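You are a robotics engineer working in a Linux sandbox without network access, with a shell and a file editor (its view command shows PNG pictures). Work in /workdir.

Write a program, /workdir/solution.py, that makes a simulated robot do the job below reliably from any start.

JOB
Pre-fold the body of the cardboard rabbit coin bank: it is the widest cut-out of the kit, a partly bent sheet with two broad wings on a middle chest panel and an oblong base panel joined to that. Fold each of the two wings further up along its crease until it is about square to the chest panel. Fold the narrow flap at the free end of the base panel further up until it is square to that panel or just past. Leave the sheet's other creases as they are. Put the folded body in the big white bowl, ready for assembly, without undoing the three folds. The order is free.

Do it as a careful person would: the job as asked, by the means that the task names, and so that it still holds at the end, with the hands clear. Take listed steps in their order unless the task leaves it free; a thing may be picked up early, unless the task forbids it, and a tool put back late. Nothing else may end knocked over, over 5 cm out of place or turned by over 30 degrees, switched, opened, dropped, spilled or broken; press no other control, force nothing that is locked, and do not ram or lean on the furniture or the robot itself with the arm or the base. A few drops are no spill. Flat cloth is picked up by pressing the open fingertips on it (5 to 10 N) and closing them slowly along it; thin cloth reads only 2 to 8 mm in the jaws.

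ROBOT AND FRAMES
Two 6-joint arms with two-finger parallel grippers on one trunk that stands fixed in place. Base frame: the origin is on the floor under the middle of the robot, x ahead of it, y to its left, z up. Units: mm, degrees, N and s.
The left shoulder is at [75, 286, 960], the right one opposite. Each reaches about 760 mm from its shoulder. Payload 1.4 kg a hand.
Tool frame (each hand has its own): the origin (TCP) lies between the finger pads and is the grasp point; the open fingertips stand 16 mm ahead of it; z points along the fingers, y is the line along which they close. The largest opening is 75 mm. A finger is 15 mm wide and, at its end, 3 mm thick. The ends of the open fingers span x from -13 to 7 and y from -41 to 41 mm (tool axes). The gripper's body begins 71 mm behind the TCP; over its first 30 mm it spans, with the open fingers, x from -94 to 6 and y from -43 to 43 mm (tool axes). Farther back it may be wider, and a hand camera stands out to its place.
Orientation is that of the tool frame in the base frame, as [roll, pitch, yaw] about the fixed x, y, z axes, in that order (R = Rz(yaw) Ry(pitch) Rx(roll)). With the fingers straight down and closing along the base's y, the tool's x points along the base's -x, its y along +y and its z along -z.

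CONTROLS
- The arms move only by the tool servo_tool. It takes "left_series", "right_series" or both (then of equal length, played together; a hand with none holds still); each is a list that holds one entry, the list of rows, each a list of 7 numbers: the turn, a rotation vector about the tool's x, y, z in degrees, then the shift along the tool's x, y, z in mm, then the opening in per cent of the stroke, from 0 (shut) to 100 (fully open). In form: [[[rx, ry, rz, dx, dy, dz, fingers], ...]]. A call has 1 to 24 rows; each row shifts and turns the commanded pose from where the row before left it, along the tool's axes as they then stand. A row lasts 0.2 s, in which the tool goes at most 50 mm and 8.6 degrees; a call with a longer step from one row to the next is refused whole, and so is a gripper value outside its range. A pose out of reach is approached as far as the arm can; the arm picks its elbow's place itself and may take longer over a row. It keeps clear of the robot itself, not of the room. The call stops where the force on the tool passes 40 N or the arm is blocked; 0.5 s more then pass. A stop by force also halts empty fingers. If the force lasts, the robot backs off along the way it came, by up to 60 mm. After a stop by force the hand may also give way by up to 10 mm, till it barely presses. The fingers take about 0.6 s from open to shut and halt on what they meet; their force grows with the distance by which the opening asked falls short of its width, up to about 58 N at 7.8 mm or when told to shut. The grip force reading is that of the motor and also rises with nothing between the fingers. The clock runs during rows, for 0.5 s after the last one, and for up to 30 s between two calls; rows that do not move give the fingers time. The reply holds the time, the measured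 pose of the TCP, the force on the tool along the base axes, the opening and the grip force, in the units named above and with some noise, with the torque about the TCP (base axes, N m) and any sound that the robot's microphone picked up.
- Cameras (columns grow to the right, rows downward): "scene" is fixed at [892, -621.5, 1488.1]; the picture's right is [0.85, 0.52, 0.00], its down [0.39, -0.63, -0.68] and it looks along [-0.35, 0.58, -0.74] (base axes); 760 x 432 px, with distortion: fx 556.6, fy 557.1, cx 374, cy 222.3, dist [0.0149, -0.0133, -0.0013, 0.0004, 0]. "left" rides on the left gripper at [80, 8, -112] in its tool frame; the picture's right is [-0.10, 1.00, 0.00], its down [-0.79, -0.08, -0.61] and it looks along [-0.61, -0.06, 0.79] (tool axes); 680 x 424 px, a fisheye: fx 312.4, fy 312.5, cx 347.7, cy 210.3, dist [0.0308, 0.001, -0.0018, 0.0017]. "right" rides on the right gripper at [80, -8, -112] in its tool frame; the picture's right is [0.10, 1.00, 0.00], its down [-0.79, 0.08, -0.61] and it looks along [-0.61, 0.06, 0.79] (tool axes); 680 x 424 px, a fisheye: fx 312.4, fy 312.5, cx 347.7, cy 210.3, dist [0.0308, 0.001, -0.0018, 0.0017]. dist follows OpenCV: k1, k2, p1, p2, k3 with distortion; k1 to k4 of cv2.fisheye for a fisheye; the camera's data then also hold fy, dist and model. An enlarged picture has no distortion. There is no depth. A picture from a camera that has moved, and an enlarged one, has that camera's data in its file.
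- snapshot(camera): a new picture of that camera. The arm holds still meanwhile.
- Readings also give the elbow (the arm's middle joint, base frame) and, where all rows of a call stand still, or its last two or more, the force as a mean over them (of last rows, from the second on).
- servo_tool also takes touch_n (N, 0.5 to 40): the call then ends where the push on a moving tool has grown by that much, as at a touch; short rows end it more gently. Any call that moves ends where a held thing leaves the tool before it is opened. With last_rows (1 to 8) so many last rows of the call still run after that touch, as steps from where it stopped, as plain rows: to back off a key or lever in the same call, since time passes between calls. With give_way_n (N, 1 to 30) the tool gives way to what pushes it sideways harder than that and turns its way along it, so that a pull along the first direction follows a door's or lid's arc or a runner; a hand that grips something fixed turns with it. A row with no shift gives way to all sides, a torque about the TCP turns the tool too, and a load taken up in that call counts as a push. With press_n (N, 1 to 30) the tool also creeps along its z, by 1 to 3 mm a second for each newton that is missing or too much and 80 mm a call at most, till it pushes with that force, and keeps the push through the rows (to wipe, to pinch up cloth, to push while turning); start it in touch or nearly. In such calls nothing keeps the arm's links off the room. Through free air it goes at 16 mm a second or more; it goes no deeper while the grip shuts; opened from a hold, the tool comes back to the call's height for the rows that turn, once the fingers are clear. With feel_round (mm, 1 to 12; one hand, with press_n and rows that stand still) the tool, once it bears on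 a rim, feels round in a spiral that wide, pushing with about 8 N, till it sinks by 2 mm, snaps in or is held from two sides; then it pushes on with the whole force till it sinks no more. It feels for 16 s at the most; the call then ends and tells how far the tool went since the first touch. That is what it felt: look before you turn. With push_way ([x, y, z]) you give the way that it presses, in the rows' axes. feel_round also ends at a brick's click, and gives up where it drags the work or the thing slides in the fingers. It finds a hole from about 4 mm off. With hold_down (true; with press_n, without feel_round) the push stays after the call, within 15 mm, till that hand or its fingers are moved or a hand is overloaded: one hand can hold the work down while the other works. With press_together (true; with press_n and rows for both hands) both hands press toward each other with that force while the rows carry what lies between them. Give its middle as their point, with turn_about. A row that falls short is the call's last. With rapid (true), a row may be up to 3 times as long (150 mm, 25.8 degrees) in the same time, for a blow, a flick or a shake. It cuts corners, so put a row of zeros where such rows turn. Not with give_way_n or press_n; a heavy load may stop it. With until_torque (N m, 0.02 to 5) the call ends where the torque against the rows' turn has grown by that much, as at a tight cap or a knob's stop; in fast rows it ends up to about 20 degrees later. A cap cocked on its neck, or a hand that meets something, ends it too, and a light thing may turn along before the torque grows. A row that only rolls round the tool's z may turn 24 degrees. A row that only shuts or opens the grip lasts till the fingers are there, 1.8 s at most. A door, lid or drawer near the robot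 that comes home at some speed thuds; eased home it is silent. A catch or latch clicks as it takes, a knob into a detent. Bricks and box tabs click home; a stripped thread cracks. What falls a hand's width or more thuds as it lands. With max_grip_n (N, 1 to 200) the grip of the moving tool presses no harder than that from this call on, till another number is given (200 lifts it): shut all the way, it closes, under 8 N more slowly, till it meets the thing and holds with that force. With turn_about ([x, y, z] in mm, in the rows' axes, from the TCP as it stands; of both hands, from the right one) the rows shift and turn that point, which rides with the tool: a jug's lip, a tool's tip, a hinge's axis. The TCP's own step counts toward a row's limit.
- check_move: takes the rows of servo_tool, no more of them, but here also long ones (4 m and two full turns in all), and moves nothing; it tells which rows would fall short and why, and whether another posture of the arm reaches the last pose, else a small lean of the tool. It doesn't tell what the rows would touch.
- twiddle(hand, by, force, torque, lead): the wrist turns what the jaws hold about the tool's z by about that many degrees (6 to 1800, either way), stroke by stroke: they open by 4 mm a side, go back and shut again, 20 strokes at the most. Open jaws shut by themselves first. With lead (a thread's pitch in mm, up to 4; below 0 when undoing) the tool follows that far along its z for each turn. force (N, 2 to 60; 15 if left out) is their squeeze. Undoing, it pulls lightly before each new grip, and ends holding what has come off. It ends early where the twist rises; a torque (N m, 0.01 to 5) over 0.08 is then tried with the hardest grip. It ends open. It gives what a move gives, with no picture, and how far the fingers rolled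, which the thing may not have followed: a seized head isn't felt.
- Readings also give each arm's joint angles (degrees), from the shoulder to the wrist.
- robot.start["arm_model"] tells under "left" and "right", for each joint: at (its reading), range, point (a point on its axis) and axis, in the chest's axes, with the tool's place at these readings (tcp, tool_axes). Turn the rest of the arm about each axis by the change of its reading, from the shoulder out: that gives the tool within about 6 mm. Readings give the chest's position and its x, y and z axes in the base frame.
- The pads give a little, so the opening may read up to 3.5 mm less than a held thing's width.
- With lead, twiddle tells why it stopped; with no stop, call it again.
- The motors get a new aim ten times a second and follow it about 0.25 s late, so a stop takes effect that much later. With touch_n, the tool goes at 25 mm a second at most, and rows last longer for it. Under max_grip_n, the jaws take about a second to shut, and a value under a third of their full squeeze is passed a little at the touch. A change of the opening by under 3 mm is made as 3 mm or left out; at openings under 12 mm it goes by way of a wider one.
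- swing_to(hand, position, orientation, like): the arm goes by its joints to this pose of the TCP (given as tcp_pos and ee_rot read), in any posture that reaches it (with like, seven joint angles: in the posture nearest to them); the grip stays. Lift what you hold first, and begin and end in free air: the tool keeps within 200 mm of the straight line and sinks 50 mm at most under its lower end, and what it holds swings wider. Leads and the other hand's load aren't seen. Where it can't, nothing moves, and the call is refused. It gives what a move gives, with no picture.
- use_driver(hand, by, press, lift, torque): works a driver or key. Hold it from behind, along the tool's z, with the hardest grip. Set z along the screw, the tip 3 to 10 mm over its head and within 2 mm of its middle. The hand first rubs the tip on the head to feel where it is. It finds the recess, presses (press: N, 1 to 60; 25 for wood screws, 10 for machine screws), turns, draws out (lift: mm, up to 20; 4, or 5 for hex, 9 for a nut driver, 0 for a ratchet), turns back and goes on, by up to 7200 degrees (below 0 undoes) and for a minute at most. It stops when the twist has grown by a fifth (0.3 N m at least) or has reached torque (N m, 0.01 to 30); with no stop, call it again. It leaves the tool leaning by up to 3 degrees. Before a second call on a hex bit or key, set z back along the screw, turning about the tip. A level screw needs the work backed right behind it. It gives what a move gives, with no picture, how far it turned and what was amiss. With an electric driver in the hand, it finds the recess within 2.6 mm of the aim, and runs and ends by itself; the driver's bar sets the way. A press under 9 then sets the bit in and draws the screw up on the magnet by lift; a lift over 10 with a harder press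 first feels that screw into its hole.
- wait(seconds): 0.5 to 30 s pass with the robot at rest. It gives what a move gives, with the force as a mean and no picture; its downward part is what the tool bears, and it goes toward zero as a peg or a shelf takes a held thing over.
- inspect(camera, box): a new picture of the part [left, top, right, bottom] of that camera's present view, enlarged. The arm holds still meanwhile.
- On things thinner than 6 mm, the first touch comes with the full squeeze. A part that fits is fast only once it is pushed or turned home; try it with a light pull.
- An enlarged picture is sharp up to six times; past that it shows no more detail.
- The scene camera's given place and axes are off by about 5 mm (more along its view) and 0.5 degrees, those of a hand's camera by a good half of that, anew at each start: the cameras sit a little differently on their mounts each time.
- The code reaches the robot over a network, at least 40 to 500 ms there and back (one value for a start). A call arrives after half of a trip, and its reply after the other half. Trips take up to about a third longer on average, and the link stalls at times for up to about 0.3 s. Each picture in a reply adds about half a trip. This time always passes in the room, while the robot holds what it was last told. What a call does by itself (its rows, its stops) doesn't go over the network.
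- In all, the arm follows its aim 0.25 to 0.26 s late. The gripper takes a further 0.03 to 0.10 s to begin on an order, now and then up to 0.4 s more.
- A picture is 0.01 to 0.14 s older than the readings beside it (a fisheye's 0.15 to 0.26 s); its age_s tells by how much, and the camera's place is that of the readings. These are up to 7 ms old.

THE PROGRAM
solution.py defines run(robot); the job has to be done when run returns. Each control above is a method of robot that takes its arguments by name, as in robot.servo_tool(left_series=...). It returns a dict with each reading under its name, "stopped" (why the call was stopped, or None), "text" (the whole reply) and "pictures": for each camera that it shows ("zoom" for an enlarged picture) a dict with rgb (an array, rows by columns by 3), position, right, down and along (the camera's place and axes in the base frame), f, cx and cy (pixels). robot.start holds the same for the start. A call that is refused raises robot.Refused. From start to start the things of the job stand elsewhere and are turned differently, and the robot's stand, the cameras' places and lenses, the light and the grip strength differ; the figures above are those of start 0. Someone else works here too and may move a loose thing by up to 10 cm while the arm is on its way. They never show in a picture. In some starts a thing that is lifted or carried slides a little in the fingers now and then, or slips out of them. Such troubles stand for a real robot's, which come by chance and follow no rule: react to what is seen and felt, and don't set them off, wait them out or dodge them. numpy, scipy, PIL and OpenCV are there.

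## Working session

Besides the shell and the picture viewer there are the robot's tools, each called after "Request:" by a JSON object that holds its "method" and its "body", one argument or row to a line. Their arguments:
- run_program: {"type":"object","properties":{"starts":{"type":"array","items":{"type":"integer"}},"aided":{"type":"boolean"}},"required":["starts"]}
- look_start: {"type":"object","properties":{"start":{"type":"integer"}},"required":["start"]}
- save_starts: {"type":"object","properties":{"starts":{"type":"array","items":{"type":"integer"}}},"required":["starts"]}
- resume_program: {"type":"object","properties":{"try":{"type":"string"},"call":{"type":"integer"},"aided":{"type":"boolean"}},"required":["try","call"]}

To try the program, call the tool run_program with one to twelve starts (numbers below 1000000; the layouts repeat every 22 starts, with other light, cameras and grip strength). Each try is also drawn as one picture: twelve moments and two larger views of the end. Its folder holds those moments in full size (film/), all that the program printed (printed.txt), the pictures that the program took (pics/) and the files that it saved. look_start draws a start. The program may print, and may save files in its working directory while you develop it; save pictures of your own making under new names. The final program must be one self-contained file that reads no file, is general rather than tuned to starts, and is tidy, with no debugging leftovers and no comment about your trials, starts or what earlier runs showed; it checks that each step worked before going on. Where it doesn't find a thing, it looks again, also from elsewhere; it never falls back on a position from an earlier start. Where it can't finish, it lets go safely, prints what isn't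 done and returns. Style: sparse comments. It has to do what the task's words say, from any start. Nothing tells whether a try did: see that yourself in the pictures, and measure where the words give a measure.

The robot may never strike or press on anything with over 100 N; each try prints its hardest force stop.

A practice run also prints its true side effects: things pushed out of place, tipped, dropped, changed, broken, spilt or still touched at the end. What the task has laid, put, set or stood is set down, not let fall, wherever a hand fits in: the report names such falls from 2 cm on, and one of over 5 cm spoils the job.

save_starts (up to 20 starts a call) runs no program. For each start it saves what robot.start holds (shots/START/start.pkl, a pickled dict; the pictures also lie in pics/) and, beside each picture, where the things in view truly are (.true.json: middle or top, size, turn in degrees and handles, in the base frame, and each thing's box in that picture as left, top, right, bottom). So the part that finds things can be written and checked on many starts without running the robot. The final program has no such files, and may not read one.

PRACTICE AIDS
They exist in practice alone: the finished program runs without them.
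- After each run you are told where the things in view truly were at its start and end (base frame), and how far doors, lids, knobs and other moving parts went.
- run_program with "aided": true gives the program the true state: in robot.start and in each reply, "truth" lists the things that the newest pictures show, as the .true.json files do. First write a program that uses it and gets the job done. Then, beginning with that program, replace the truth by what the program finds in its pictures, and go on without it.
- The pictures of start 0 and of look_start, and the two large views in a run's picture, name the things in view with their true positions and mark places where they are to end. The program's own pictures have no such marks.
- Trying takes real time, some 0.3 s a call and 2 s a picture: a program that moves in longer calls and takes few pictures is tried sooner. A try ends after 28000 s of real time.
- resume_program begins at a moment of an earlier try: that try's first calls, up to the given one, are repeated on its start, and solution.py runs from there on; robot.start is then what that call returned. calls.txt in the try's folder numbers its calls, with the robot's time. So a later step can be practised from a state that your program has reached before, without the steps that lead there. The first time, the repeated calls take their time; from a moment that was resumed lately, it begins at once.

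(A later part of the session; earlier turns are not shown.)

```bash
cd /workdir/dev; cat p4*.py p5*.py
```

```text
# ---------------------------------------------------------------- the arms

FRICTION = np.array([0.2, 0.55, 0.35, 0.35, 0.35, 0.35])  # degrees by which each joint trails
GRIP_FORCE = 7  # low enough for the fingers to close slowly
SAFE_HEIGHT = TABLE + 100
Sighting = namedtuple('Sighting', 'joints in_tool epoch anchor')


class Trouble(Exception):
    pass


def between(a, b, shares):
    shares = np.asarray(shares, float)
    R = a[:3, :3] @ rot(rotvec(a[:3, :3].T @ b[:3, :3]), shares)
    return frame(R, a[:3, 3] + shares[..., None] * (b - a)[:3, 3])


def apart(a, b):
    return np.linalg.norm((a - b)[:3, 3]), np.linalg.norm(rotvec(a[:3, :3].T @ b[:3, :3]))


def true_mount(picture, mount, opening):
    """The hand camera's pose in the tool frame, corrected by where it sees the fingertips."""
    camera = Camera(picture, mount)
    logs = cv2.GaussianBlur(np.log(picture['rgb'].astype(np.float32) + 20), (0, 0), 0.8)
    down, right = np.gradient(logs, axis=(0, 1))
    points, tangents = fingertip_outline(opening)
    offset = np.zeros(3)
    for span, count in ((8, 17), (1.25, 11)):
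        offsets = offset + list(itertools.product(np.linspace(-span, span, count), repeat=3))
        uv = camera.project(points + offsets[:, None])
        way = unit(camera.project(points + tangents + offsets[:, None]) - uv)
        contrast = sample(right, uv) * way[..., 1:] - sample(down, uv) * way[..., :1]
        offset = offsets[np.sqrt(np.linalg.norm(contrast, axis=2)).mean(1).argmax()]
    return shift(-offset) @ mount


class Arm:
    """An arm with its camera. Poses are true ones: joint readings plus the estimated `bias`."""

    def __init__(self, robot, hand):
        self.robot, self.hand, self.kin = robot, hand, Kinematics(robot.start, hand)
        self.bias, self.sightings = np.zeros(6), []
        self.friction, self.sag, self.way = FRICTION, np.zeros(6), np.zeros(6)
        self.read(robot.start)
        self.aim, self.opening = self.pose, self.width
        self.picture = robot.start['pictures'][hand]
        self.tint = table_tint(self.picture)
        self.given_mount = inv(self.pose) @ camera_pose(self.picture)
        self.mount = true_mount(self.picture, self.given_mount, self.width)

    @property
    def pose(self):
        return self.kin.forward(self.joints + self.bias)

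    def read(self, reply):
        R = Rotation.from_euler('xyz', reply[self.hand + '_ee_rot'], degrees=True).as_matrix()
        self.joints = self.kin.inverse(frame(R, reply[self.hand + '_tcp_pos']))[0]
        self.width = reply[self.hand + '_grip_width']

    def margin(self, poses):
        return self.kin.inverse(poses, self.bias)[1]

    def view(self, thing=None, border=20):
        """The camera's whole picture, or an enlarged one of a thing."""
        if thing is None:
            picture = self.robot.snapshot(camera=self.hand)['pictures'][self.hand]
        else:
            box = Camera(self.picture, self.pose @ self.mount).box(thing, border)
            picture = self.robot.inspect(camera=self.hand, box=box)['pictures']['zoom']
        self.joints = self.kin.inverse(camera_pose(picture) @ inv(self.given_mount))[0]
        return View(picture, self.pose @ self.mount, self.tint, apply(self.pose, gripper_parts(self.width)))

    def calibrate(self, sheet, epoch, anchor):
        """Fit the bias so that the sheet lies flat on the table, and in one place during an epoch."""
        in_tool = inv(self.pose) @ sheet.pose
        self.sightings.append(Sighting(self.joints, in_tool, epoch, anchor))
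        joints, seen, epochs, anchors = zip(*self.sightings)

        def drift(a, b, mm, degrees):
            return [*(a - b)[:2, 3] / mm, angle_about(Z, a[:3, 0], b[:3, 0] * (1, 1, 0)) / degrees]

        def misfit(bias):
            poses = self.kin.forward(np.array(joints) + bias) @ np.array(seen)
            errors = [(poses[:, 2, 3] - RESTING) / 1.2, np.degrees(poses[:, :2, 2]).ravel() / 0.8]
            for i, pose in enumerate(poses):
                if i and epochs[i] == epochs[i - 1]:
                    errors.append(drift(pose, poses[i - 1], 1.5, 0.8))
                elif anchors[i] is not None:
                    errors.append(drift(pose, anchors[i], 10, 1.5))
            errors = np.concatenate(errors)
            return np.r_[errors / (1 + (errors / 2) ** 2) ** 0.25, bias / 2.5]

        self.bias = least_squares(misfit, self.bias).x
        return sheet.at(self.pose @ in_tool)

    def send(self, aims, speed=40, pause=0, **options):
        rows, fingers = [], float(np.clip(self.opening / 0.75, 0, 100))
        for aim in aims:
            way, turn = apart(self.aim, aim)
            count = int(max(way / speed, turn / min(8, speed / 3))) + 1
            for pose in between(self.aim, aim, np.arange(1, count + 1) / count):
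                step = inv(self.aim) @ pose
                rows.append([*rotvec(step[:3, :3]).tolist(), *step[:3, 3].tolist(), fingers])
                self.aim = pose
        rows += [[0, 0, 0, 0, 0, 0, fingers]] * pause
        for i in range(0, len(rows), 24):
            reply = self.robot.servo_tool(**{self.hand + '_series': [rows[i:i + 24]]}, **options)
            self.read(reply)
            if reply['stopped'] or 'out of reach' in reply['text']:
                self.aim = self.kin.forward(self.joints + self.sag)
                raise Trouble(f"the {self.hand} arm stopped: {reply['stopped'] or 'out of reach'}")

    def aim_for(self, joints):
        return self.kin.forward(joints + self.sag + self.way * self.friction)

    def follow(self, poses, speed=40, pause=0):
        aims, last = [], self.joints
        for q in self.kin.within_range(self.kin.inverse(np.array(poses), self.bias)[0]):
            self.way = np.where(np.abs(q - last) > 0.15, np.sign(q - last), self.way)
            aims.append(self.aim_for(q))
            last = q
        self.send(aims, speed, pause)
        return last

    def settle(self, poses, tolerance=1.0, speed=15):
        """Follow a path and make up for the joints' sag and friction at its end."""
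        goal = self.follow(poses, speed, pause=1)
        for attempt in range(7):
            if max(apart(self.pose, poses[-1])) < tolerance + 0.4 * attempt:
                break
            miss = np.clip(goal - self.joints, -1.5, 1.5)
            miss[np.abs(miss) < 0.08] = 0
            self.sag = np.clip(self.sag + 0.6 * miss, -2, 2)
            self.friction = np.clip(self.friction + 0.3 * miss * self.way, 0.4 * FRICTION, 2 * FRICTION)
            self.way = np.where(miss, np.sign(miss), self.way)
            self.send([self.aim_for(goal)], pause=1)

    def grip(self, opening):
        self.opening = opening
        self.send([], pause=7, max_grip_n=GRIP_FORCE)

    def travel(self, goal, floor=lambda points: SAFE_HEIGHT, cargo=np.zeros((0, 3))):
        """Go to a pose, with the hand and its cargo above `floor` on the way."""
        start = self.pose
        ends = self.kin.inverse(np.array([start, goal]), self.bias)[0]
        count = int(max(np.abs(ends[1] - ends[0]).max() / 5, apart(start, goal)[0] / 15)) + 2
        points = np.vstack([hand_points(self.opening), cargo])
        for path in (between(start, goal, np.linspace(0, 1, count)),
                     self.kin.forward(np.linspace(*ends, count) + self.bias)):
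            swept = apply(path, points)
            lowest = np.where(swept[..., 0] < BEAM_FRONT + 15, BEAM_TOP + 20, floor(swept))
            lift = np.maximum(lowest - swept[..., 2], 0).max(1)
            path[:, 2, 3] += maximum_filter1d(lift, 3)
            joints, margins = self.kin.inverse(path, self.bias)
            if margins.min() > 3 and np.abs(np.diff(joints, axis=0)).max() < 12:
                break
        self.follow([*path, goal], pause=2)

    def park(self, turn=-30):
        joints = np.r_[turn, self.kin.at[1:]]
        if np.abs(joints - self.joints).max() > 5:
            self.travel(self.kin.forward(joints + self.bias))


# ---------------------------------------------------------------- planning

TARGET = {FLAP: 97.0, LEFT: 90.5, RIGHT: 90.5}
FRESH = {FLAP: (93.5, 102), LEFT: (87.5, 95), RIGHT: (87.5, 95)}
KEPT = {FLAP: (90, 106), LEFT: (80, 98), RIGHT: (80, 98)}  # the card creeps back by a few degrees
MOST_OVERBEND = 20
OPENING, SHUT = 20.0, 0.5
LEAST_PINCH = {FLAP: 62, LEFT: 0, RIGHT: 0}  # a steeper hand keeps the outer finger off the table
CREASE_RISE = {FLAP: -2.0, LEFT: 1.5, RIGHT: 1.5}
BACKED, VIEWING = shift((0, 0, -55)), shift((20, 0, -90))
GOOD, PASSABLE = 7, 2.5  # ratings, in degrees to spare at the tightest joint
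Grip = namedtuple('Grip', 'panel tool lean flip')
Move = namedtuple('Move', 'arm grip keys cost')


def within(sheet, panel, bands):
    return bands[panel][0] <= sheet.angles[panel] <= bands[panel][1]


def level(pose, height):
    """The pose with its z upright, at this height."""
    return frame(rot(Z, angle_about(Z, X, pose[:3, 0] * (1, 1, 0))), np.r_[pose[:2, 3], height])


def grips(panel, leans):
    """Tool poses in a panel's frame that pinch its faces, leaning along its crease."""
    axis = CREASE_AXIS[panel]
    leaf = frame(np.column_stack([axis, np.cross(Z, axis), Z]))
    for flip, lean in itertools.product((1, -1), leans):
        R = np.column_stack([flip * X, flip * Z, -Y]) @ rot(Y, lean)
        if panel == FLAP:
            tip = (0, 4.3 + 0.05 * abs(lean), 0)
        else:  # the pads are centred on the wing, clear of the small flaps along its edges
            tip = (32 * axis[0] + R[0] @ (5, 0, 17), 19 + 0.0035 * lean ** 2, 0)
        yield Grip(panel, leaf @ frame(R, tip) @ shift(-16 * Z), lean, flip)


def tool_pose(sheet, grip, angle=None):
    if angle is None:
        angle = max(sheet.angles[grip.panel], LEAST_PINCH[grip.panel])
    return sheet.bent(grip.panel, angle).panels()[grip.panel] @ grip.tool


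def has_room(sheet, grip, poses, opening=OPENING):
    """Whether the hand stays off the table and off the panels that it doesn't hold."""
    points = sheet.edges()[0]
    crease = sheet.panels()[grip.panel]
    reach = np.linalg.norm(np.cross(apply(inv(crease), points), CREASE_AXIS[grip.panel]), axis=1)
    others = points[(EDGE_PANEL != grip.panel) & (reach > 15)]
    heights = apply(poses, hand_points(opening))[..., 2] - TABLE
    return (min(hand_clearance(apply(inv(pose), others), opening) for pose in poses) > 3
            and heights.min() > 2 and heights[:, 32:].min() > 10)


def fold_moves(arms, sheet, panel):
    moves, sheet = [], sheet.at(shift(RESTING * Z))
    for grip in grips(panel, (0, 8, -8, 15, -15) if panel == FLAP else (0, 15, -15, 30, -30)):
        pinch, square, end = (tool_pose(sheet, grip, angle) for angle in
                              (None, TARGET[panel], TARGET[panel] + MOST_OVERBEND))
        keys = np.array([pinch @ BACKED, pinch, square, end @ BACKED, end @ VIEWING, end])
        if has_room(sheet, grip, keys[:-1]) and has_room(sheet, grip, keys[-1:], 0):
            cost = abs(grip.lean) * (0.25 if panel == FLAP else 0.1)
            moves += [Move(arm, grip, inv(sheet.pose) @ keys, cost) for arm in arms]
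    return moves


def carry_moves(arms, sheet):
    moves, lying = [], sheet.at(shift(RESTING * Z))
    for panel in (LEFT, RIGHT):
        for grip in grips(panel, (0, 15, -15, 30, -30, -40, -48, -55, -60)):
            keys = tool_pose(sheet.at(np.eye(4)), grip) @ np.array([BACKED, np.eye(4), VIEWING])
            if all(has_room(s, grip, s.pose @ keys) for s in (sheet, lying)):
                moves += [Move(arm, grip, keys, 0.05 * abs(grip.lean)) for arm in arms]
    return moves


def rate(move, places, bowl):
    """How safely the move can be made on a sheet at each of these places."""
    poses = places[..., None, :, :] @ move.keys
    hand = apply(poses, hand_points(OPENING))
    room = np.minimum(bowl.clearance(hand[..., ::2, :]).min(-1), beam_clearance(hand).min(-1))
    return np.minimum(np.minimum(move.arm.margin(poses), (room - 8) / 2).min(-1), 18) - move.cost


def best_move(moves, place, bowl):
    return max(((rate(move, place, bowl), move) for move in moves), key=lambda m: m[0], default=(-99, None))


def overview(arm, point, distances=(135, 170, 210)):
    """A tool pose from which the hand's camera looks steeply down on a point."""
    azimuth, lean, roll, distance = np.array(list(itertools.product(
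        range(0, 360, 20), range(0, 61, 10), range(0, 360, 30), distances))).T
    R = rot(Z, azimuth) @ rot(Y, 180 - lean) @ rot(Z, roll)
    poses = frame(R, point) @ shift(-distance[:, None] * Z)
    joints, margins = arm.kin.inverse(poses, arm.bias)
    slant = np.degrees(np.arccos(unit((poses @ arm.mount)[:, :3, 3] - point)[:, 2]))
    hand = apply(poses, hand_points(OPENING))
    room = np.minimum(beam_clearance(hand) - 15, hand[..., 2] - SAFE_HEIGHT).min(-1)
    effort = 0.1 * slant + 0.015 * np.abs(joints - arm.joints).sum(1) + 0.03 * distance
    return poses[np.argmax(np.minimum(np.minimum(margins, room), 8) - effort)]


def best_relocation(sheet, bowl, free, carries, tasks):
    """A carry move and a free place on the table where the tasks, above all the first, go well."""
    rows, columns = np.nonzero(free[::10, ::10])
    spots = np.c_[np.c_[columns, rows] * 10 * MAP_STEP + MAP_CORNER, np.zeros(len(rows))]
    spots = np.vstack([spots, sheet.middle() * (1, 1, 0)])
    ways = np.linalg.norm((spots - sheet.middle())[:, :2], axis=1)
    near = (ways < 350) & (bowl.polar(spots)[0] > BOWL_RADIUS + 95)
    turns = np.arange(-180, 180, 15)
    headings = rot(Z, turns) @ level(sheet.pose, 0)[:3, :3]
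    places = frame(headings, spots[near, None] + RESTING * Z) @ shift(-SHEET_MIDDLE * X)
    places, effort = places.reshape(-1, 4, 4), (ways[near, None] / 60 + np.abs(turns) / 45).ravel()
    here = np.array([rate(move, sheet.pose, bowl) for move in carries])
    chosen = [i for i in np.argsort(-here)[:16] if here[i] + carries[i].cost > 1]
    ease = np.array([np.minimum(here[i], rate(carries[i], places, bowl)) for i in chosen])
    if not ease.size or ease.max() < -2:
        raise Trouble('the body lies out of reach')
    usable = np.flatnonzero(ease.max(0) > min(PASSABLE, ease.max() - 1))
    first, *later = (np.max([rate(move, places[usable], bowl) for move in task], 0) for task in tasks)
    score = 2 * np.minimum(np.minimum(first, ease.max(0)[usable] + 3), 13) - effort[usable]
    score += sum(np.clip(ratings, 0, 11) for ratings in later)
    best = usable[score.argmax()]
    return carries[chosen[ease[:, best].argmax()]], places[best]


def into_bowl(sheet, bowl, R, gap=9):
    """Poses of the sheet, turned as given, just above where it would rest in the bowl."""
    shape = apply(frame(R), sheet.at(np.eye(4)).points())
    nudges = np.array(list(itertools.product(range(-12, 13, 2), (-3, 0, 3), [0])))
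    centred = bowl.middle() - (R @ SHEET_MIDDLE)[..., None, :] + nudges @ np.swapaxes(R, -1, -2) * (1, 1, 0)
    room = bowl.headroom(centred[..., None, :] + shape[..., None, ::2, :])
    best = room.argmax(-1)[..., None]
    place = np.take_along_axis(centred, best[..., None], -2)[..., 0, :]
    return frame(R, place - Z * (room.max(-1)[..., None] - gap))


def best_release(arm, sheet, tool, bowl):
    """Rating and pose of the sheet for letting it go in the bowl; `tool` is in the sheet's frame."""
    tips = np.array([0, 10, -10, 20, -20, 30, -30])
    places = into_bowl(sheet, bowl, rot(tool[:3, 1], tips))
    places = about(bowl.middle(), Z, np.arange(0, 360, 10))[:, None] @ places
    keys = np.array([places @ tool, shift(55 * Z) @ places @ tool])
    hand = apply(keys[0], hand_points(OPENING))
    room = np.minimum(bowl.clearance(hand), beam_clearance(hand) - 10).min(-1)
    ratings = np.minimum(np.minimum(arm.margin(keys).min(0), room), 14) - 0.25 * np.abs(tips)
    best = np.unravel_index(ratings.argmax(), ratings.shape)
    return ratings[best], places[best]


def delivery_moves(arms, sheet, bowl):
    moves = carry_moves(arms, sheet.at(shift(RESTING * Z)))
    ratings = np.array([best_release(move.arm, sheet, move.keys[1], bowl)[0] for move in moves])
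    best = ratings.max(initial=-99)
    return [move._replace(cost=0.5 * move.cost + 0.7 * (best - rating))
            for move, rating in zip(moves, ratings) if rating >= max(min(GOOD, best - 1.5), -2)]
```

```bash
cd /workdir/dev; cat p6*.py; cat inj.py
```

```text
# ---------------------------------------------------------------- the job

# Slack of a fit: mm along the table, mm in height, degrees of tilt, degrees of turn.
ON_TABLE, ROUGHLY, IN_HAND, LOOSE = (15, 6, 0.7, 10), (15, 15, 5, 10), (5, 5, 8, 8), (15, 15, 15, 15)
HOLDING = 0.15  # least opening that the fingers read with card between them
Hold = namedtuple('Hold', 'panel in_tool grasp lowest')


def best_fit(view, guesses, slack, least, reaches=(10, 5, 2.5)):
    """The fit with the best share of matching outline, if at least `least`; the first guess is favoured."""
    fits = [fit(view, guess, slack, reaches) for guess in guesses]
    fits = [(share + 0.04 * (i == 0), thing) for i, (thing, share, length) in enumerate(fits)
            if share >= least and length >= 130]
    return max(fits, key=lambda f: f[0], default=(0, None))[1]


def nudged(thing, step):
    return [thing.at(shift((x, y, 0)) @ thing.pose) for x, y in itertools.product((0, -step, step), repeat=2)]


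def measure(view, known, slack):
    """Fit the sheet, trying other places and crease angles unless the known ones match well."""
    found = best_fit(view, [known], slack, 0.93)
    if found is None and (rough := best_fit(view, nudged(known, 12), slack, 0.5)):
        known = known.at(rough.pose)
        refolded = [known.bent(panel, angle, 10) for panel in TARGET for angle in (45, 65, 85, 105)]
        found = best_fit(view, [known, *refolded], slack, 0.72)
    return found


def slipped(sheet, panel, tool):
    """Ways in which a sheet held by this panel may have shifted or sagged."""
    wing = sheet.panels()[panel]
    for sag, turn, slide in itertools.product((0, 20, 40), (0, -18, 18, -36, 36), (0, 12, 24)):
        yield sheet.bent(panel, sheet.angles[panel] - sag).placed(
            panel, tool @ frame(rot(Y, turn), slide * Z) @ inv(tool) @ wing)


def grounded(camera, thing, height):
    """The thing moved along the line of sight and levelled, so that it stands at this height."""
    ray = thing.middle() - camera.origin
    thing = thing.at(level(thing.pose, height))
    middle = camera.origin + ray * (thing.middle()[2] - camera.origin[2]) / ray[2]
    return thing.at(shift(middle - thing.middle()) @ thing.pose)


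def find_sheet(view, sheet, slack):
    shapes = [sheet.at(frame(rot(Z, turn), RESTING * Z)) for turn in range(0, 360, 15)]
    return best_fit(view, search(view, shapes, 60)[:4], slack, 0.55)


def find_fallen(view, sheet):
    """The sheet in any orientation: on its side, against the bowl or in it."""
    count = np.arange(60)
    tilts = rot(Y, np.degrees(np.arccos(1 - count / 29.5))) @ rot(Z, 137.5 * count)
    turns = (rot(Z, np.arange(0, 360, 22.5))[:, None] @ tilts).reshape(-1, 3, 3)
    shapes = [sheet.at(frame(R, (TABLE + 45) * Z) @ shift(-SHEET_MIDDLE)) for R in turns]
    return best_fit(view, search(view, shapes, 60, 3)[:30], LOOSE, 0.7, (16, 8, 4, 2.5))


def find_bowl(view, slack):
    return best_fit(view, search(view, [Bowl(shift(TABLE * Z))], BOWL_RADIUS)[:3], slack, 0.6)


class Job:
    def __init__(self, robot):
        self.robot = robot
        self.arms = [Arm(robot, hand) for hand in ('left', 'right')]
        self.picture = robot.start['pictures']['scene']
        self.camera, self.tint = Camera(self.picture, camera_pose(self.picture)), table_tint(self.picture)
        self.sheet, self.bowl, self.bare = Sheet(np.eye(4)), None, np.zeros(MAP_SHAPE, np.float32)
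        self.lost, self.just_moved = True, False
        self.epoch, self.anchor, self.informed = 0, None, set()
        self.move, self.hold, self.failures = None, None, Counter()
        self.overbend = {FLAP: 1.5, LEFT: 7.0, RIGHT: 7.0}
        self.folded = set()

    # ---- looking

    def view(self, arm, thing=None, border=20):
        """A view from an arm's camera, or with no arm from the scene camera; enlarged on a thing."""
        if arm:
            view = arm.view(thing, border)
        else:
            if thing is None:
                picture = self.robot.snapshot(camera='scene')['pictures']['scene']
            else:
                picture = self.robot.inspect(camera='scene', box=self.camera.box(thing, border))['pictures']['zoom']
            hands = [part for other in self.arms for part in apply(other.pose, gripper_parts(other.width))]
            view = View(picture, camera_pose(picture), self.tint, hands)
        if isinstance(thing, Sheet) and self.bowl and self.bowl.surrounds(thing):
            view.hide(self.bowl.near_wall(view))
        return view

    def vantages(self):
        """Cameras to search with: the scene's, again with the arms aside, then each hand's from high up."""
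        yield None
        for arm in self.arms:
            arm.park()
        yield None
        spots = [(450, -50), (600, -250), (450, 200)]
        if self.sheet.pose[2, 3]:
            spots.insert(0, self.sheet.middle()[:2])
        for spot, arm in itertools.product(spots, sorted(self.arms, key=lambda a: -len(a.sightings))):
            self.take_turn(arm)
            arm.travel(overview(arm, np.r_[spot, TABLE + 30], (200, 240)))
            yield arm

    def locate_bowl(self, arm, view):
        slack = ROUGHLY if arm else ON_TABLE
        rough = (self.bowl and best_fit(view, [self.bowl], slack, 0.6)) or find_bowl(view, slack)
        found = rough and best_fit(self.view(arm, rough), [rough], slack, 0.6)
        if found:
            self.bowl = grounded(view, found, TABLE)
        return found

    def locate_sheet(self, arm, view):
        known, slack = self.sheet, ROUGHLY if arm else ON_TABLE
        rough = find_sheet(view, known, slack)
        found = rough and measure(self.view(arm, rough), known.at(rough.pose), slack)
        if found is None and arm:
            rough = find_fallen(view, known)
            found = rough and measure(self.view(arm, rough), known.at(rough.pose), LOOSE)
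        if found:
            self.sheet = grounded(view, found, RESTING) if found.lies_flat() else found
            self.disturbed(None if arm else self.sheet.pose)
        return found

    def survey(self):
        sheet = bowl = None
        for arm in self.vantages():
            view = self.view(arm)
            bowl = bowl or self.locate_bowl(arm, view)
            sheet = sheet or self.locate_sheet(arm, view)
            bare = view.table
            if sheet:
                bare = np.maximum(bare, cv2.dilate(sheet.draw(view.project, view.shape), np.ones((9, 9))))
            self.bare = np.maximum(self.bare, table_map(view, bare, TABLE))
            if sheet and bowl:
                self.lost, self.informed = False, set()
                return
        raise Trouble('the bowl is not in sight' if sheet else 'the body is not in sight')

    def disturbed(self, anchor=None):
        self.epoch, self.anchor = self.epoch + 1, anchor

    def free_table(self):
        bare = cv2.morphologyEx((self.bare > 0.5).astype(np.uint8), cv2.MORPH_CLOSE, np.ones((2, 2)))
        return cv2.filter2D(1.0 - bare, -1, disc(90)) < 12

    def look(self, arm):
        """Measure the sheet on the table with a hand's camera; returns how far it was from its known place."""
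        known, found = self.sheet, None
        known.doubt = np.maximum(known.doubt, 1.0)
        if arm.sightings or not known.lies_flat():
            found = measure(self.view(arm, known), known, ROUGHLY)
        if found is None and known.lies_flat():
            view = arm.view()
            rough = find_sheet(view, known, ROUGHLY) or best_fit(view, nudged(known, 15), ROUGHLY, 0.55)
            found = rough and measure(self.view(arm, rough), known.at(rough.pose), ROUGHLY)
        if found is None:
            self.lost = True
            raise Trouble('the body is not where it was')
        if apart(found.pose, known.pose)[0] > (20 if arm.sightings else 45):
            self.disturbed()
        self.sheet = arm.calibrate(found, self.epoch, self.anchor) if known.lies_flat() else found
        self.informed.add(arm)
        return apart(self.sheet.pose, known.pose)[0]

    def see_hold(self, arm):
        """Measure how the sheet sits in the fingers; returns whether it was seen there."""
        panel = self.hold.panel
        self.sheet = known = self.sheet.at(arm.pose @ self.hold.in_tool)
        known.doubt = np.maximum(known.doubt, 1.0 + 3 * (np.arange(5) == panel))
        view = self.view(arm, known, 30)
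        found = (best_fit(view, [known], IN_HAND, 0.88)
                 or best_fit(view, slipped(known, panel, arm.pose), IN_HAND, 0.7))
        if found is None:
            return False
        wing = found.panels()[panel][:3, :3]
        clamped = arm.pose[:3, 1] * np.sign(arm.pose[:3, 1] @ wing[:, 2])
        found.angles[panel] += angle_about(wing @ CREASE_AXIS[panel], wing[:, 2], clamped)
        self.sheet, self.hold = found, self.hold._replace(in_tool=inv(arm.pose) @ found.pose)
        return True

    def check_hold(self, arm):
        if arm.width < HOLDING or not self.see_hold(arm):
            raise Trouble('the body has slipped')
        if not all(within(self.sheet, panel, KEPT) for panel in self.folded):
            raise Trouble('a fold has opened on the way')

    def watch_bowl(self):
        """Follow the bowl with the scene camera, in case it has been moved."""
        bowl = (best_fit(self.view(None, self.bowl), [self.bowl], ON_TABLE, 0.6)
                or find_bowl(self.view(None), ON_TABLE))
        if bowl:
            self.bowl = grounded(self.camera, bowl, TABLE)

    def sight_bowl(self, arm):
        """Measure the bowl under the held sheet; returns how far it was from its known place."""
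        view, known = arm.view(self.bowl), self.bowl
        view.hide(self.sheet.draw(view.project, view.shape))
        bowl = best_fit(view, nudged(known, 18), (15, 4, 1.5, 1), 0.45)
        if bowl is None:
            return None
        self.bowl = bowl.upright()
        return self.bowl.middle() - known.middle()

    # ---- handling

    def take_turn(self, arm):
        for other in self.arms:
            if other is not arm:
                other.park()
        arm.opening = OPENING

    def approach(self, move, angle=None):
        """Bring the hand over the sheet and look."""
        self.move, arm = move, move.arm
        self.take_turn(arm)
        if arm not in self.informed:
            arm.travel(overview(arm, self.sheet.middle()))
            self.look(arm)
        for _ in range(3):
            self.check_reach(move)
            arm.travel(tool_pose(self.sheet, move.grip, angle) @ VIEWING)
            if self.look(arm) < 20:
                break
        self.watch_bowl()
        self.check_reach(move)

    def check_reach(self, move):
        if rate(move, self.sheet.pose, self.bowl) + move.cost < 0.5:
            raise Trouble('the body or the bowl lies elsewhere than planned')

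    def pinch(self, move):
        arm, grip = move.arm, move.grip
        arm.settle(between(arm.pose, tool_pose(self.sheet, grip) @ BACKED, np.linspace(0.2, 1, 5)), 2.5, 25)
        if self.look(arm) > 20:
            raise Trouble('the body has been moved')
        pose = tool_pose(self.sheet, grip)
        if apart(arm.pose, pose @ BACKED)[0] > 6:
            arm.settle([pose @ BACKED], 2.5)
        arm.settle(between(pose @ BACKED, pose, np.linspace(0.1, 1, 7)))
        for _ in range(3):
            if self.look(arm) > 9:
                raise Trouble('the body has shifted')
            pose = tool_pose(self.sheet, grip)
            miss = apart(arm.pose, pose)[0]
            if miss > 1.5:
                arm.settle([pose])
            if max(miss, apart(arm.pose, pose)[0]) < 3:
                break
        self.disturbed()
        arm.grip(SHUT)

    def withdraw(self, arm):
        self.hold = None
        arm.grip(OPENING)
        arm.follow(between(arm.pose, arm.pose @ BACKED, np.linspace(0.2, 1, 5)), 15)

    def bend(self, move, way):
        """Roll the pinched panel about its crease, past its target by what it will spring back."""
        arm, grip, panel = move.arm, move.grip, move.grip.panel
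        sheet, peak = self.sheet, TARGET[panel] + way * self.overbend[panel]
        start, rest = max(sheet.angles[panel], LEAST_PINCH[panel]), peak - way * max(self.overbend[panel], 6)

        def roll(a, b):
            angles = np.linspace(a, b, int(abs(b - a) / 4) + 2)[1:]
            return [shift(CREASE_RISE[panel] * Z) @ tool_pose(sheet, grip, angle) for angle in angles]

        self.sheet = sheet.bent(panel, rest, 10)
        arm.settle(roll(start, peak - 5 * way), 2)
        arm.settle(roll(peak - 5 * way, peak))
        arm.follow(roll(peak, rest), 15)

    def fold(self, move):
        arm, grip, panel = move.arm, move.grip, move.grip.panel
        upright = TARGET[panel] + MOST_OVERBEND
        self.approach(move, upright)
        for _ in range(4):
            if within(self.sheet, panel, FRESH):
                break
            way = np.sign(TARGET[panel] - self.sheet.angles[panel])
            self.pinch(move)
            self.bend(move, way)
            self.withdraw(arm)
            lookout = tool_pose(self.sheet, grip, upright) @ VIEWING
            arm.follow(between(arm.pose, lookout, np.linspace(0.25, 1, 4)), pause=2)
            self.look(arm)
            if self.sheet.doubt[panel] > 3:
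                arm.travel(overview(arm, self.sheet.middle()))
                self.look(arm)
                arm.travel(lookout)
            short = way * (TARGET[panel] - self.sheet.angles[panel])
            if short < 28:
                self.overbend[panel] = np.clip(self.overbend[panel] + min(0.9 * short, 10), 0, MOST_OVERBEND)
        if not within(self.sheet, panel, KEPT) or self.sheet.doubt[panel] > 5:
            raise Trouble(f'the {NAMES[panel]} does not stay up')
        self.folded.add(panel)

    def pick_up(self, move):
        arm = move.arm
        self.approach(move)
        self.pinch(move)
        if arm.width < HOLDING:
            raise Trouble(f'the fingers have missed the {NAMES[move.grip.panel]}')
        self.hold = Hold(move.grip.panel, inv(arm.pose) @ self.sheet.pose, arm.pose, self.sheet.points()[:, 2].min())
        arm.settle([shift(z * Z) @ arm.pose for z in (5, 10, 16)], 4)
        self.check_hold(arm)

    def carry(self, arm, place, least=15):
        """Take the held sheet to a place, at least so high over the table, and over the bowl."""
        def floor(points):
            near = self.bowl.polar(points)[0] < BOWL_RADIUS + 35
            return TABLE + np.maximum(least, (BOWL_HEIGHT + 25) * near)

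        arm.travel(place @ inv(self.hold.in_tool), floor, self.sheet.at(self.hold.in_tool).points())

    def lower(self, arm, place, heights, speed=15):
        arm.settle([shift(z * Z) @ place @ inv(self.hold.in_tool) for z in heights], speed=speed)
        self.sheet = self.sheet.at(place)

    def relocate(self, tasks):
        move, place = best_relocation(self.sheet, self.bowl, self.free_table(),
                                      self.discounted(carry_moves(self.arms, self.sheet)), tasks)
        arm = move.arm
        self.pick_up(move)
        self.carry(arm, shift(16 * Z) @ place)
        self.check_hold(arm)
        self.lower(arm, place, (11, 6, 2))
        self.withdraw(arm)
        self.look(arm)

    def hover(self, arm):
        """Bring the held sheet over the bowl; returns its place in the bowl, and the height above that."""
        for extra in (0, 30, 60, 0):
            self.watch_bowl()
            rating, place = best_release(arm, self.sheet, inv(self.hold.in_tool), self.bowl)
            if rating < -2:
                raise Trouble('the bowl is out of reach with this grip')
            lowest = apply(place @ inv(self.hold.in_tool), hand_points(SHUT))[:, 2].min()
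            height = max(50, TABLE + BOWL_HEIGHT + 15 - lowest) + extra
            self.carry(arm, shift(height * Z) @ place, BOWL_HEIGHT + 20)
            self.check_hold(arm)
            offset = self.sight_bowl(arm)
            if offset is not None:
                return shift(offset) @ place, height
        raise Trouble('the bowl is not in sight')

    def deliver(self, move):
        arm = move.arm
        self.pick_up(move)
        place, height = self.hover(arm)
        self.lower(arm, place, np.linspace(height, 25, 4))
        self.check_hold(arm)
        self.lower(arm, place, (25, 16, 8, 0), 10)
        self.hold, self.lost = None, True
        arm.grip(OPENING + 6)
        arm.follow([shift(z * Z) @ arm.pose for z in (10, 20, 35, 55)], 15, pause=2)
        self.check_delivery(arm)

    def check_delivery(self, arm):
        known = self.sheet.at(shift(-12 * Z) @ self.sheet.pose)
        known.doubt = np.maximum(known.doubt, (1, 5, 2, 2, 2))
        found = measure(self.view(arm, known, 30), known, LOOSE)
        if found:
            self.sheet, self.lost = found, False
        self.move = None
        arm.park()

    def put_back(self, arm):
        """Return the held sheet to where it was picked up, however it now sits in the fingers."""
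        unseen = 0 if self.see_hold(arm) else 30
        sheet = self.sheet.at(self.hold.grasp @ self.hold.in_tool)
        rise = max(0, self.hold.lowest - sheet.points()[:, 2].min()) + unseen
        self.carry(arm, shift((rise + 16) * Z) @ sheet.pose, 15 + 4 * unseen)
        self.lower(arm, shift(rise * Z) @ sheet.pose, (11, 6, 2))

    def let_go(self):
        """After a trouble: put back what is held, and take the hand away."""
        if self.move is None:
            return
        arm = self.move.arm
        if self.hold:
            if arm.width >= HOLDING:
                with contextlib.suppress(Trouble, self.robot.Refused):
                    self.put_back(arm)
            self.lost, self.sheet = True, self.sheet.at(arm.pose @ self.hold.in_tool)
            self.sheet.doubt = np.maximum(self.sheet.doubt, 5)
        self.withdraw(arm)
        self.move = None
        arm.park()

    # ---- choosing

    def discounted(self, moves):
        return [move._replace(cost=move.cost + 2 * self.failures[kind(move)]) for move in moves]

    def left_to_do(self):
        jobs = [f'fold the {NAMES[panel]}' for panel in TARGET
                if panel not in self.folded or not within(self.sheet, panel, KEPT)]
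        if self.lost or self.hold or not self.bowl.contains(self.sheet):
            jobs.append('put the body in the bowl')
        return jobs

    def next_step(self):
        self.move = None
        if self.lost:
            self.survey()
            return
        self.folded = {panel for panel in self.folded if within(self.sheet, panel, KEPT)}
        unfolded = [panel for panel in TARGET if panel not in self.folded]
        tasks, sheet = [], self.sheet
        for panel in unfolded:
            tasks.append(self.discounted(fold_moves(self.arms, sheet, panel)))
            sheet = sheet.bent(panel, TARGET[panel])
        tasks.append(self.discounted(delivery_moves(self.arms, sheet, self.bowl)))
        rating, move = best_move(tasks[0], self.sheet.pose, self.bowl)
        self.just_moved = rating < (PASSABLE if self.just_moved else GOOD) or not self.sheet.lies_flat()
        if self.just_moved:
            self.relocate([task for task in tasks if task])
        elif unfolded:
            self.fold(move)
        else:
            self.deliver(move)

    def recover(self):
        if self.move:
            self.failures[kind(self.move)] += 1
        else:
            self.lost = True
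        for _ in range(2):
            with contextlib.suppress(Trouble, self.robot.Refused):
                self.let_go()


def kind(move):
    return move.arm.hand, move.grip.panel, move.grip.lean, move.grip.flip


def run(robot):
    job, troubles = Job(robot), []
    for _ in range(40):
        if not job.left_to_do() or len(troubles) > 7:
            break
        try:
            job.next_step()
        except (Trouble, robot.Refused) as trouble:
            troubles.append(trouble)
            job.recover()
    if job.left_to_do():
        print('Not done:', ', '.join(job.left_to_do()), *(f'({trouble})' for trouble in troubles[-1:]))
        job.recover()
    else:
        print('The body is folded and lies in the bowl.')
    for arm in job.arms:
        with contextlib.suppress(Trouble, robot.Refused):
            arm.park()


# injected troubles: start number -> list of (stage, share of the rows)
import os
START=int(os.getcwd().split('start')[-1]) if 'start' in os.getcwd() else -1
JOB=[None];STAGE=[None]
_wrap(Job,'deliver',before=lambda s,m:(JOB.__setitem__(0,s),STAGE.__setitem__(0,'deliver')))
_wrap(Job,'relocate',before=lambda s,m:(JOB.__setitem__(0,s),STAGE.__setitem__(0,'relocate')))
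_carry=Job.carry
def carry(s,arm,place,*a):
    todo=DROPS.get(START)
    if todo and todo[0][0]==STAGE[0] and s.hold:
        gap=todo.pop(0)[1];way=unit((s.sheet.middle()-place[:3,3])*(1,1,0))
        _carry(s,arm,shift(way*gap)@place,*a)
        print(_n(),'before drop',_truth());o=arm.opening;arm.opening=8;arm.send([],pause=5);arm.grip(o);arm.view()
        print('DROP',gap,arm.width,_truth())
        raise Trouble('injected slip')
    _carry(s,arm,place,*a)
Job.carry=carry
_wrap(Job,'locate_sheet',lambda s,o,arm,v:print(_n(),'locate',arm and arm.hand,_fits(),o and _p(o.pose),o and o.angles,_truth()))
DROPS={202:[('deliver',50),('deliver',62),('deliver',90)],205:[('relocate',40),('deliver',-60)],206:[('deliver',20)]}
# wrong beliefs, as after a thing has been moved: (method, nth call, what, shift)
MOVES={207:[('approach',1,'sheet',(60,70,0)),('approach',3,'sheet',(-70,40,0)),('hover',1,'bowl',(-30,80,0))],206:[('approach',2,'sheet',(30,-20,0)),('approach',4,'sheet',(0,-95,0))]}
CNT=Counter();_watch=Job.watch_bowl;BLIND=[0]
def watch(s):
    if BLIND[0]: BLIND[0]-=1
    else: _watch(s)
Job.watch_bowl=watch
def _moved(name):
    def before(s,*a):
        CNT[name]+=1
        for m,n,what,d in MOVES.get(START,[]):
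            if (m,n)==(name,CNT[name]):
                t=getattr(s,what);setattr(s,what,t.at(shift(d)@t.pose));print('MOVED',what,d)
                if what=='bowl': BLIND[0]=1
    _wrap(Job,name,before=before)
_moved('approach');_moved('hover')
```

```bash
cd /workdir/dev; cat trace.py dbg.py tr.sh dist.py ed.py; ls /workdir /workdir/*/ | head -80
```

```text
import time, traceback
_run=run; SPY=[None]; FITS=[]
def _t():
    for n,k,r in SPY[0].log[::-1]:
        if 'truth' in r and truth(r).get('chest panel'): return r
    return {}
def _clock():
    for n,k,r in SPY[0].log[::-1]:
        if 't' in r: return r['t']
def _wrap(cls,name,after=None,before=None):
    f=getattr(cls,name)
    def g(s,*a,**k):
        if before: before(s,*a)
        out=f(s,*a,**k)
        if after: after(s,out,*a)
        return out
    setattr(cls,name,g)
def _d(m): return '%s %s lean %d flip %d'%(m.arm.hand,NAMES[m.grip.panel],m.grip.lean,m.grip.flip)
def _p(T): return '%s %s'%(T[:3,3]-Z*TABLE,rotvec(T[:3,:3]))
def _truth():
    r=_t();S=true_sheet(r)
    return '' if S is None else '| true %s %s'%(_p(S.pose),true_angles(r))
def _tb():
    for n,k,r in SPY[0].log[::-1]:
        if 'sponge bowl' in truth(r):
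            c=np.array(truth(r)['sponge bowl']['centre'])+Z*34;S=true_sheet(_t())
            return '| true %s rel %s'%(c,S and c-S.pose[:3,3])
    return ''
_fit=fit
def fit(view,thing,slack,reaches):
    out=_fit(view,thing,slack,reaches);FITS.append('%.2f/%d'%out[1:]);FITLOG.append((len(SPY[0].log)-1,frame(view.axes,view.origin),type(thing).__name__,thing.pose,thing.angles,thing.doubt,out[0].pose,out[0].angles,out[1],out[2],getattr(view,'blockers',None)))
    return out
FITLOG=[]
_vi=View.__init__
def _vinit(s,picture,pose,tint,blockers=()): _vi(s,picture,pose,tint,blockers); s.blockers=(tint,np.array(blockers))
View.__init__=_vinit
def _fits():
    s=' '.join(FITS) if len(FITS)<4 else '%s (%d best %s) %s'%(FITS[0],len(FITS),max(FITS),FITS[-1]);FITS.clear();return s
def _n(): return '#%d'%(len(SPY[0].log)-1)
_wrap(Job,'look',lambda s,o,arm:print(_n(),' look',_fits(),'d%.1f'%o,_p(s.sheet.pose),s.sheet.angles[1:],'+-',s.sheet.doubt[2:],'b',arm.bias,_truth()))
_wrap(Job,'survey',lambda s,o:print(_n(),'survey',_fits(),_p(s.sheet.pose),s.sheet.angles[1:],s.bowl.middle(),_truth()))
_wrap(Job,'see_hold',lambda s,o,arm:print(_n(),' hold',_fits(),'w',arm.width,_p(s.sheet.pose),s.sheet.angles[1:],_truth()))
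_wrap(Job,'check_delivery',lambda s,o,arm:print(_n(),' final',_fits(),_p(s.sheet.pose),s.sheet.angles[1:],_truth()))
_wrap(Job,'recover',before=lambda s:print('TROUBLE',_n(),__import__('sys').exc_info()[1],_fits()))
_wrap(Job,'watch_bowl',lambda s,o:print(_n(),' watch',_fits(),s.bowl.middle(),_tb()))
_wrap(Job,'sight_bowl',lambda s,o,arm:print(_n(),' sight',_fits(),o,s.bowl.middle(),'rel',s.bowl.middle()-s.sheet.pose[:3,3],_tb()))
_wrap(Job,'pinch',lambda s,o,m:print(_n(),' pinched w',m.arm.width,'miss',(inv(tool_pose(s.sheet,m.grip))@m.arm.pose)[:3,3],_truth()))
for _name in('fold','pick_up','deliver'):
    _wrap(Job,_name,before=lambda s,m,_name=_name:print(_n(),_name.upper(),'t',_clock(),_d(m),'rating %.1f'%rate(m,s.sheet.pose,s.bowl),np.array(list(s.overbend.values()))))
_wrap(Arm,'settle',lambda s,o,p,*a:VERBOSE and print(_n(),'   settled %.1f %.1f'%apart(s.pose,p[-1]),SPY[0].last.get(s.hand+'_contact_force'),_truth()))
_wrap(Arm,'grip',before=lambda s,o:o>OPENING and print(_n(),' release',_truth()))
VERBOSE=False
def run(robot):
    SPY[0]=Spy(robot);t0=time.process_time()
    import sys;out=sys.stdout;sys.stdout=open('trace.txt','w')
    try: _run(SPY[0])
    except Exception: traceback.print_exc(file=__import__('sys').stdout)
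    print('END',_n(),'t',_clock(),'cpu %.0f'%(time.process_time()-t0),_fits(),_truth())
    sys.stdout.close();sys.stdout=out
    print(*[l for l in open('trace.txt') if not l.startswith('#')],sep='')
    SPY[0].log.append(('fits',{},{'fits':FITLOG}));SPY[0].save()


import pickle
np.set_printoptions(precision=1, suppress=True, linewidth=200)
RESUME=None
class Spy:
    def __init__(s, robot):
        s.old=pickle.load(open(f'/workdir/runs/{RESUME[0]}/log.pkl','rb'))[:RESUME[1]+1] if RESUME else [('start',{},robot.start)]
        s.r=robot; s.start=s.last=s.old[0][2]; s.Refused=robot.Refused; s.log=s.old[:1]
    def __getattr__(s, name):
        def call(**k):
            if len(s.log)<len(s.old):
                assert s.old[len(s.log)][0]==name,(len(s.log),name)
                r=s.old[len(s.log)][2]
            else: r=getattr(s.r,name)(**k)
            s.log.append((name,k,r)); s.last=r; return r
        return call
    def save(s): pickle.dump(s.log,open('log.pkl','wb'))
def truth(r): return {t['name']:t for t in r.get('truth',[])}
SHORT={'base end flap':'F','left side panel':'L','right side panel':'R','chest panel':'C'}
def true_angles(r):
    t=truth(r); main=' '.join('%s%.1f'%(v,t[k]['now']) for k,v in SHORT.items() if k in t)
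    base={'left floor flap':3,'right floor flap':2,'right rear flap':2,'right base tab':5}
    rest=' '.join('[%s %.1f]'%(k,v['now']) for k,v in t.items() if 'now' in v and k not in SHORT and k.split()[1] in('floor','rear','top','base','neck','slit') and abs(v['now']-base.get(k,0))>2)
    return main+' '+rest
def true_sheet(r):
    t=truth(r)
    if 'chest panel' not in t: return None
    c=t['chest panel'];y=-unit(np.array(c['axis']));x=np.array(c['handles'][0])-c['pivot'];x=unit(x-y*(x@y))
    return Sheet(frame(np.column_stack([x,y,np.cross(x,y)]),c['pivot']),[0]+[t[k]['now'] if k in t else np.nan for k in('chest panel','base end flap','left side panel','right side panel')])
def overlay(view,thing,z=1):
    im=np.ascontiguousarray(view.rgb[...,::-1].astype(np.uint8))
    im[view.hidden>.5]=im[view.hidden>.5]*.6+(90,0,0)
    im=cv2.resize(im,None,fx=z,fy=z)
    P,n,_=thing.contour(view);uv=view.project(P)
    if len(P):
        g,s=view.find_edges(*thing.contrast(view),uv,n,5)
        for p,a in zip(uv,g): cv2.circle(im,tuple((np.clip((p+.5)*z-.5,-999,9999)*16).astype(int)),20,(0,255,0) if abs(a)<1.5 else (0,0,255),-1,cv2.LINE_AA,4)
    return im
#!/bin/bash
# tr.sh run [pattern]: short trace
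f=/workdir/runs/$1/trace.txt; echo "== $1"
sed -E 's/ \+- \[[^]]*\]//; s/ b \[[^]]*\]//; s/ \[(left|right) (floor|rear) flap [-0-9.]*\]//g; s/  +/ /g; s/\[ /[/g' $f | grep -E "${2:-.}" | cut -c1-${3:-200}
exec(open('/workdir/dev/env.py').read())
import re
for d in sorted(f for p in sys.argv[1:] for f in glob.glob('/workdir/runs/'+p)):
    t=open(d+'/trace.txt').read();n=d.split('/')[-1]
    ds=[float(x) for x in re.findall(r' d([\d.]+) ',t)]
    L=load(n);mv=[]
    for i,cam,kind,p0,a0,d0,p1,a1,share,length,_ in L[-1][2]['fits']:
        if kind=='Sheet' and re.search(r'#%d  hold'%i,t) and share>.8: mv.append(apart(p0,p1))
    steps=''.join(x[0] for x in re.findall(r' (PICK_UP|FOLD|DELIVER) ',t))
    w=re.findall(r'hold .*? w ([\d.]+)',t)
    print(n[4:],steps,'pinches',t.count('pinched'),'look',sorted(ds)[-3:],'hold',np.max(mv,0),'w',min(w),max(w),re.findall(r'sight .*?(\[.*?\])',t),re.findall(r'final .*best (\S+)\)',t))
class F:
    def __init__(s,name): s.name='/workdir/dev/'+name;s.t=open(s.name).read()
    def rep(s,a,b):
        assert s.t.count(a)==1,(s.t.count(a),a)
        s.t=s.t.replace(a,b);s.save()
    def span(s,a,b,new):
        i=s.t.index(a);j=s.t.index(b,i) if b else len(s.t);s.t=s.t[:i]+new+s.t[j:];s.save()
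    def save(s): open(s.name,'w').write(s.t)
/workdir:
dev
pics
runs
shots
solution.py
start0
tab.py

/workdir/dev/:
b1.py
b2.py
b3.py
bak
bp.py
bundle.py
col.py
com.py
dbg.py
dist.py
e1.py
e2.py
e3.py
e4.py
e5.py
ed.py
env.py
ev.py
ev2.py
feas.py
inj.py
kin.py
lib0.py
miss.py
mk.sh
mont.py
p0_head.py
p1_kin.py
p2_model.py
p3_see.py
p4_arm.py
p5_plan.py
p6_job.py
show.py
t.py
t2.py
t3.py
tr.sh
trace.py
w1.py

/workdir/pics/:
a.png
b.png
m0.png
m12.png
m18.png
m6.png

/workdir/runs/:
003_start2
003_start5
004_start2
005_start4
006_start21
006_start9
007_start2
008_start0
008_start4
008_start8
009_start0
009_start1
009_start10
009_start11
009_start12
009_start3
009_start6
009_start7
010_start11
011_start11
```

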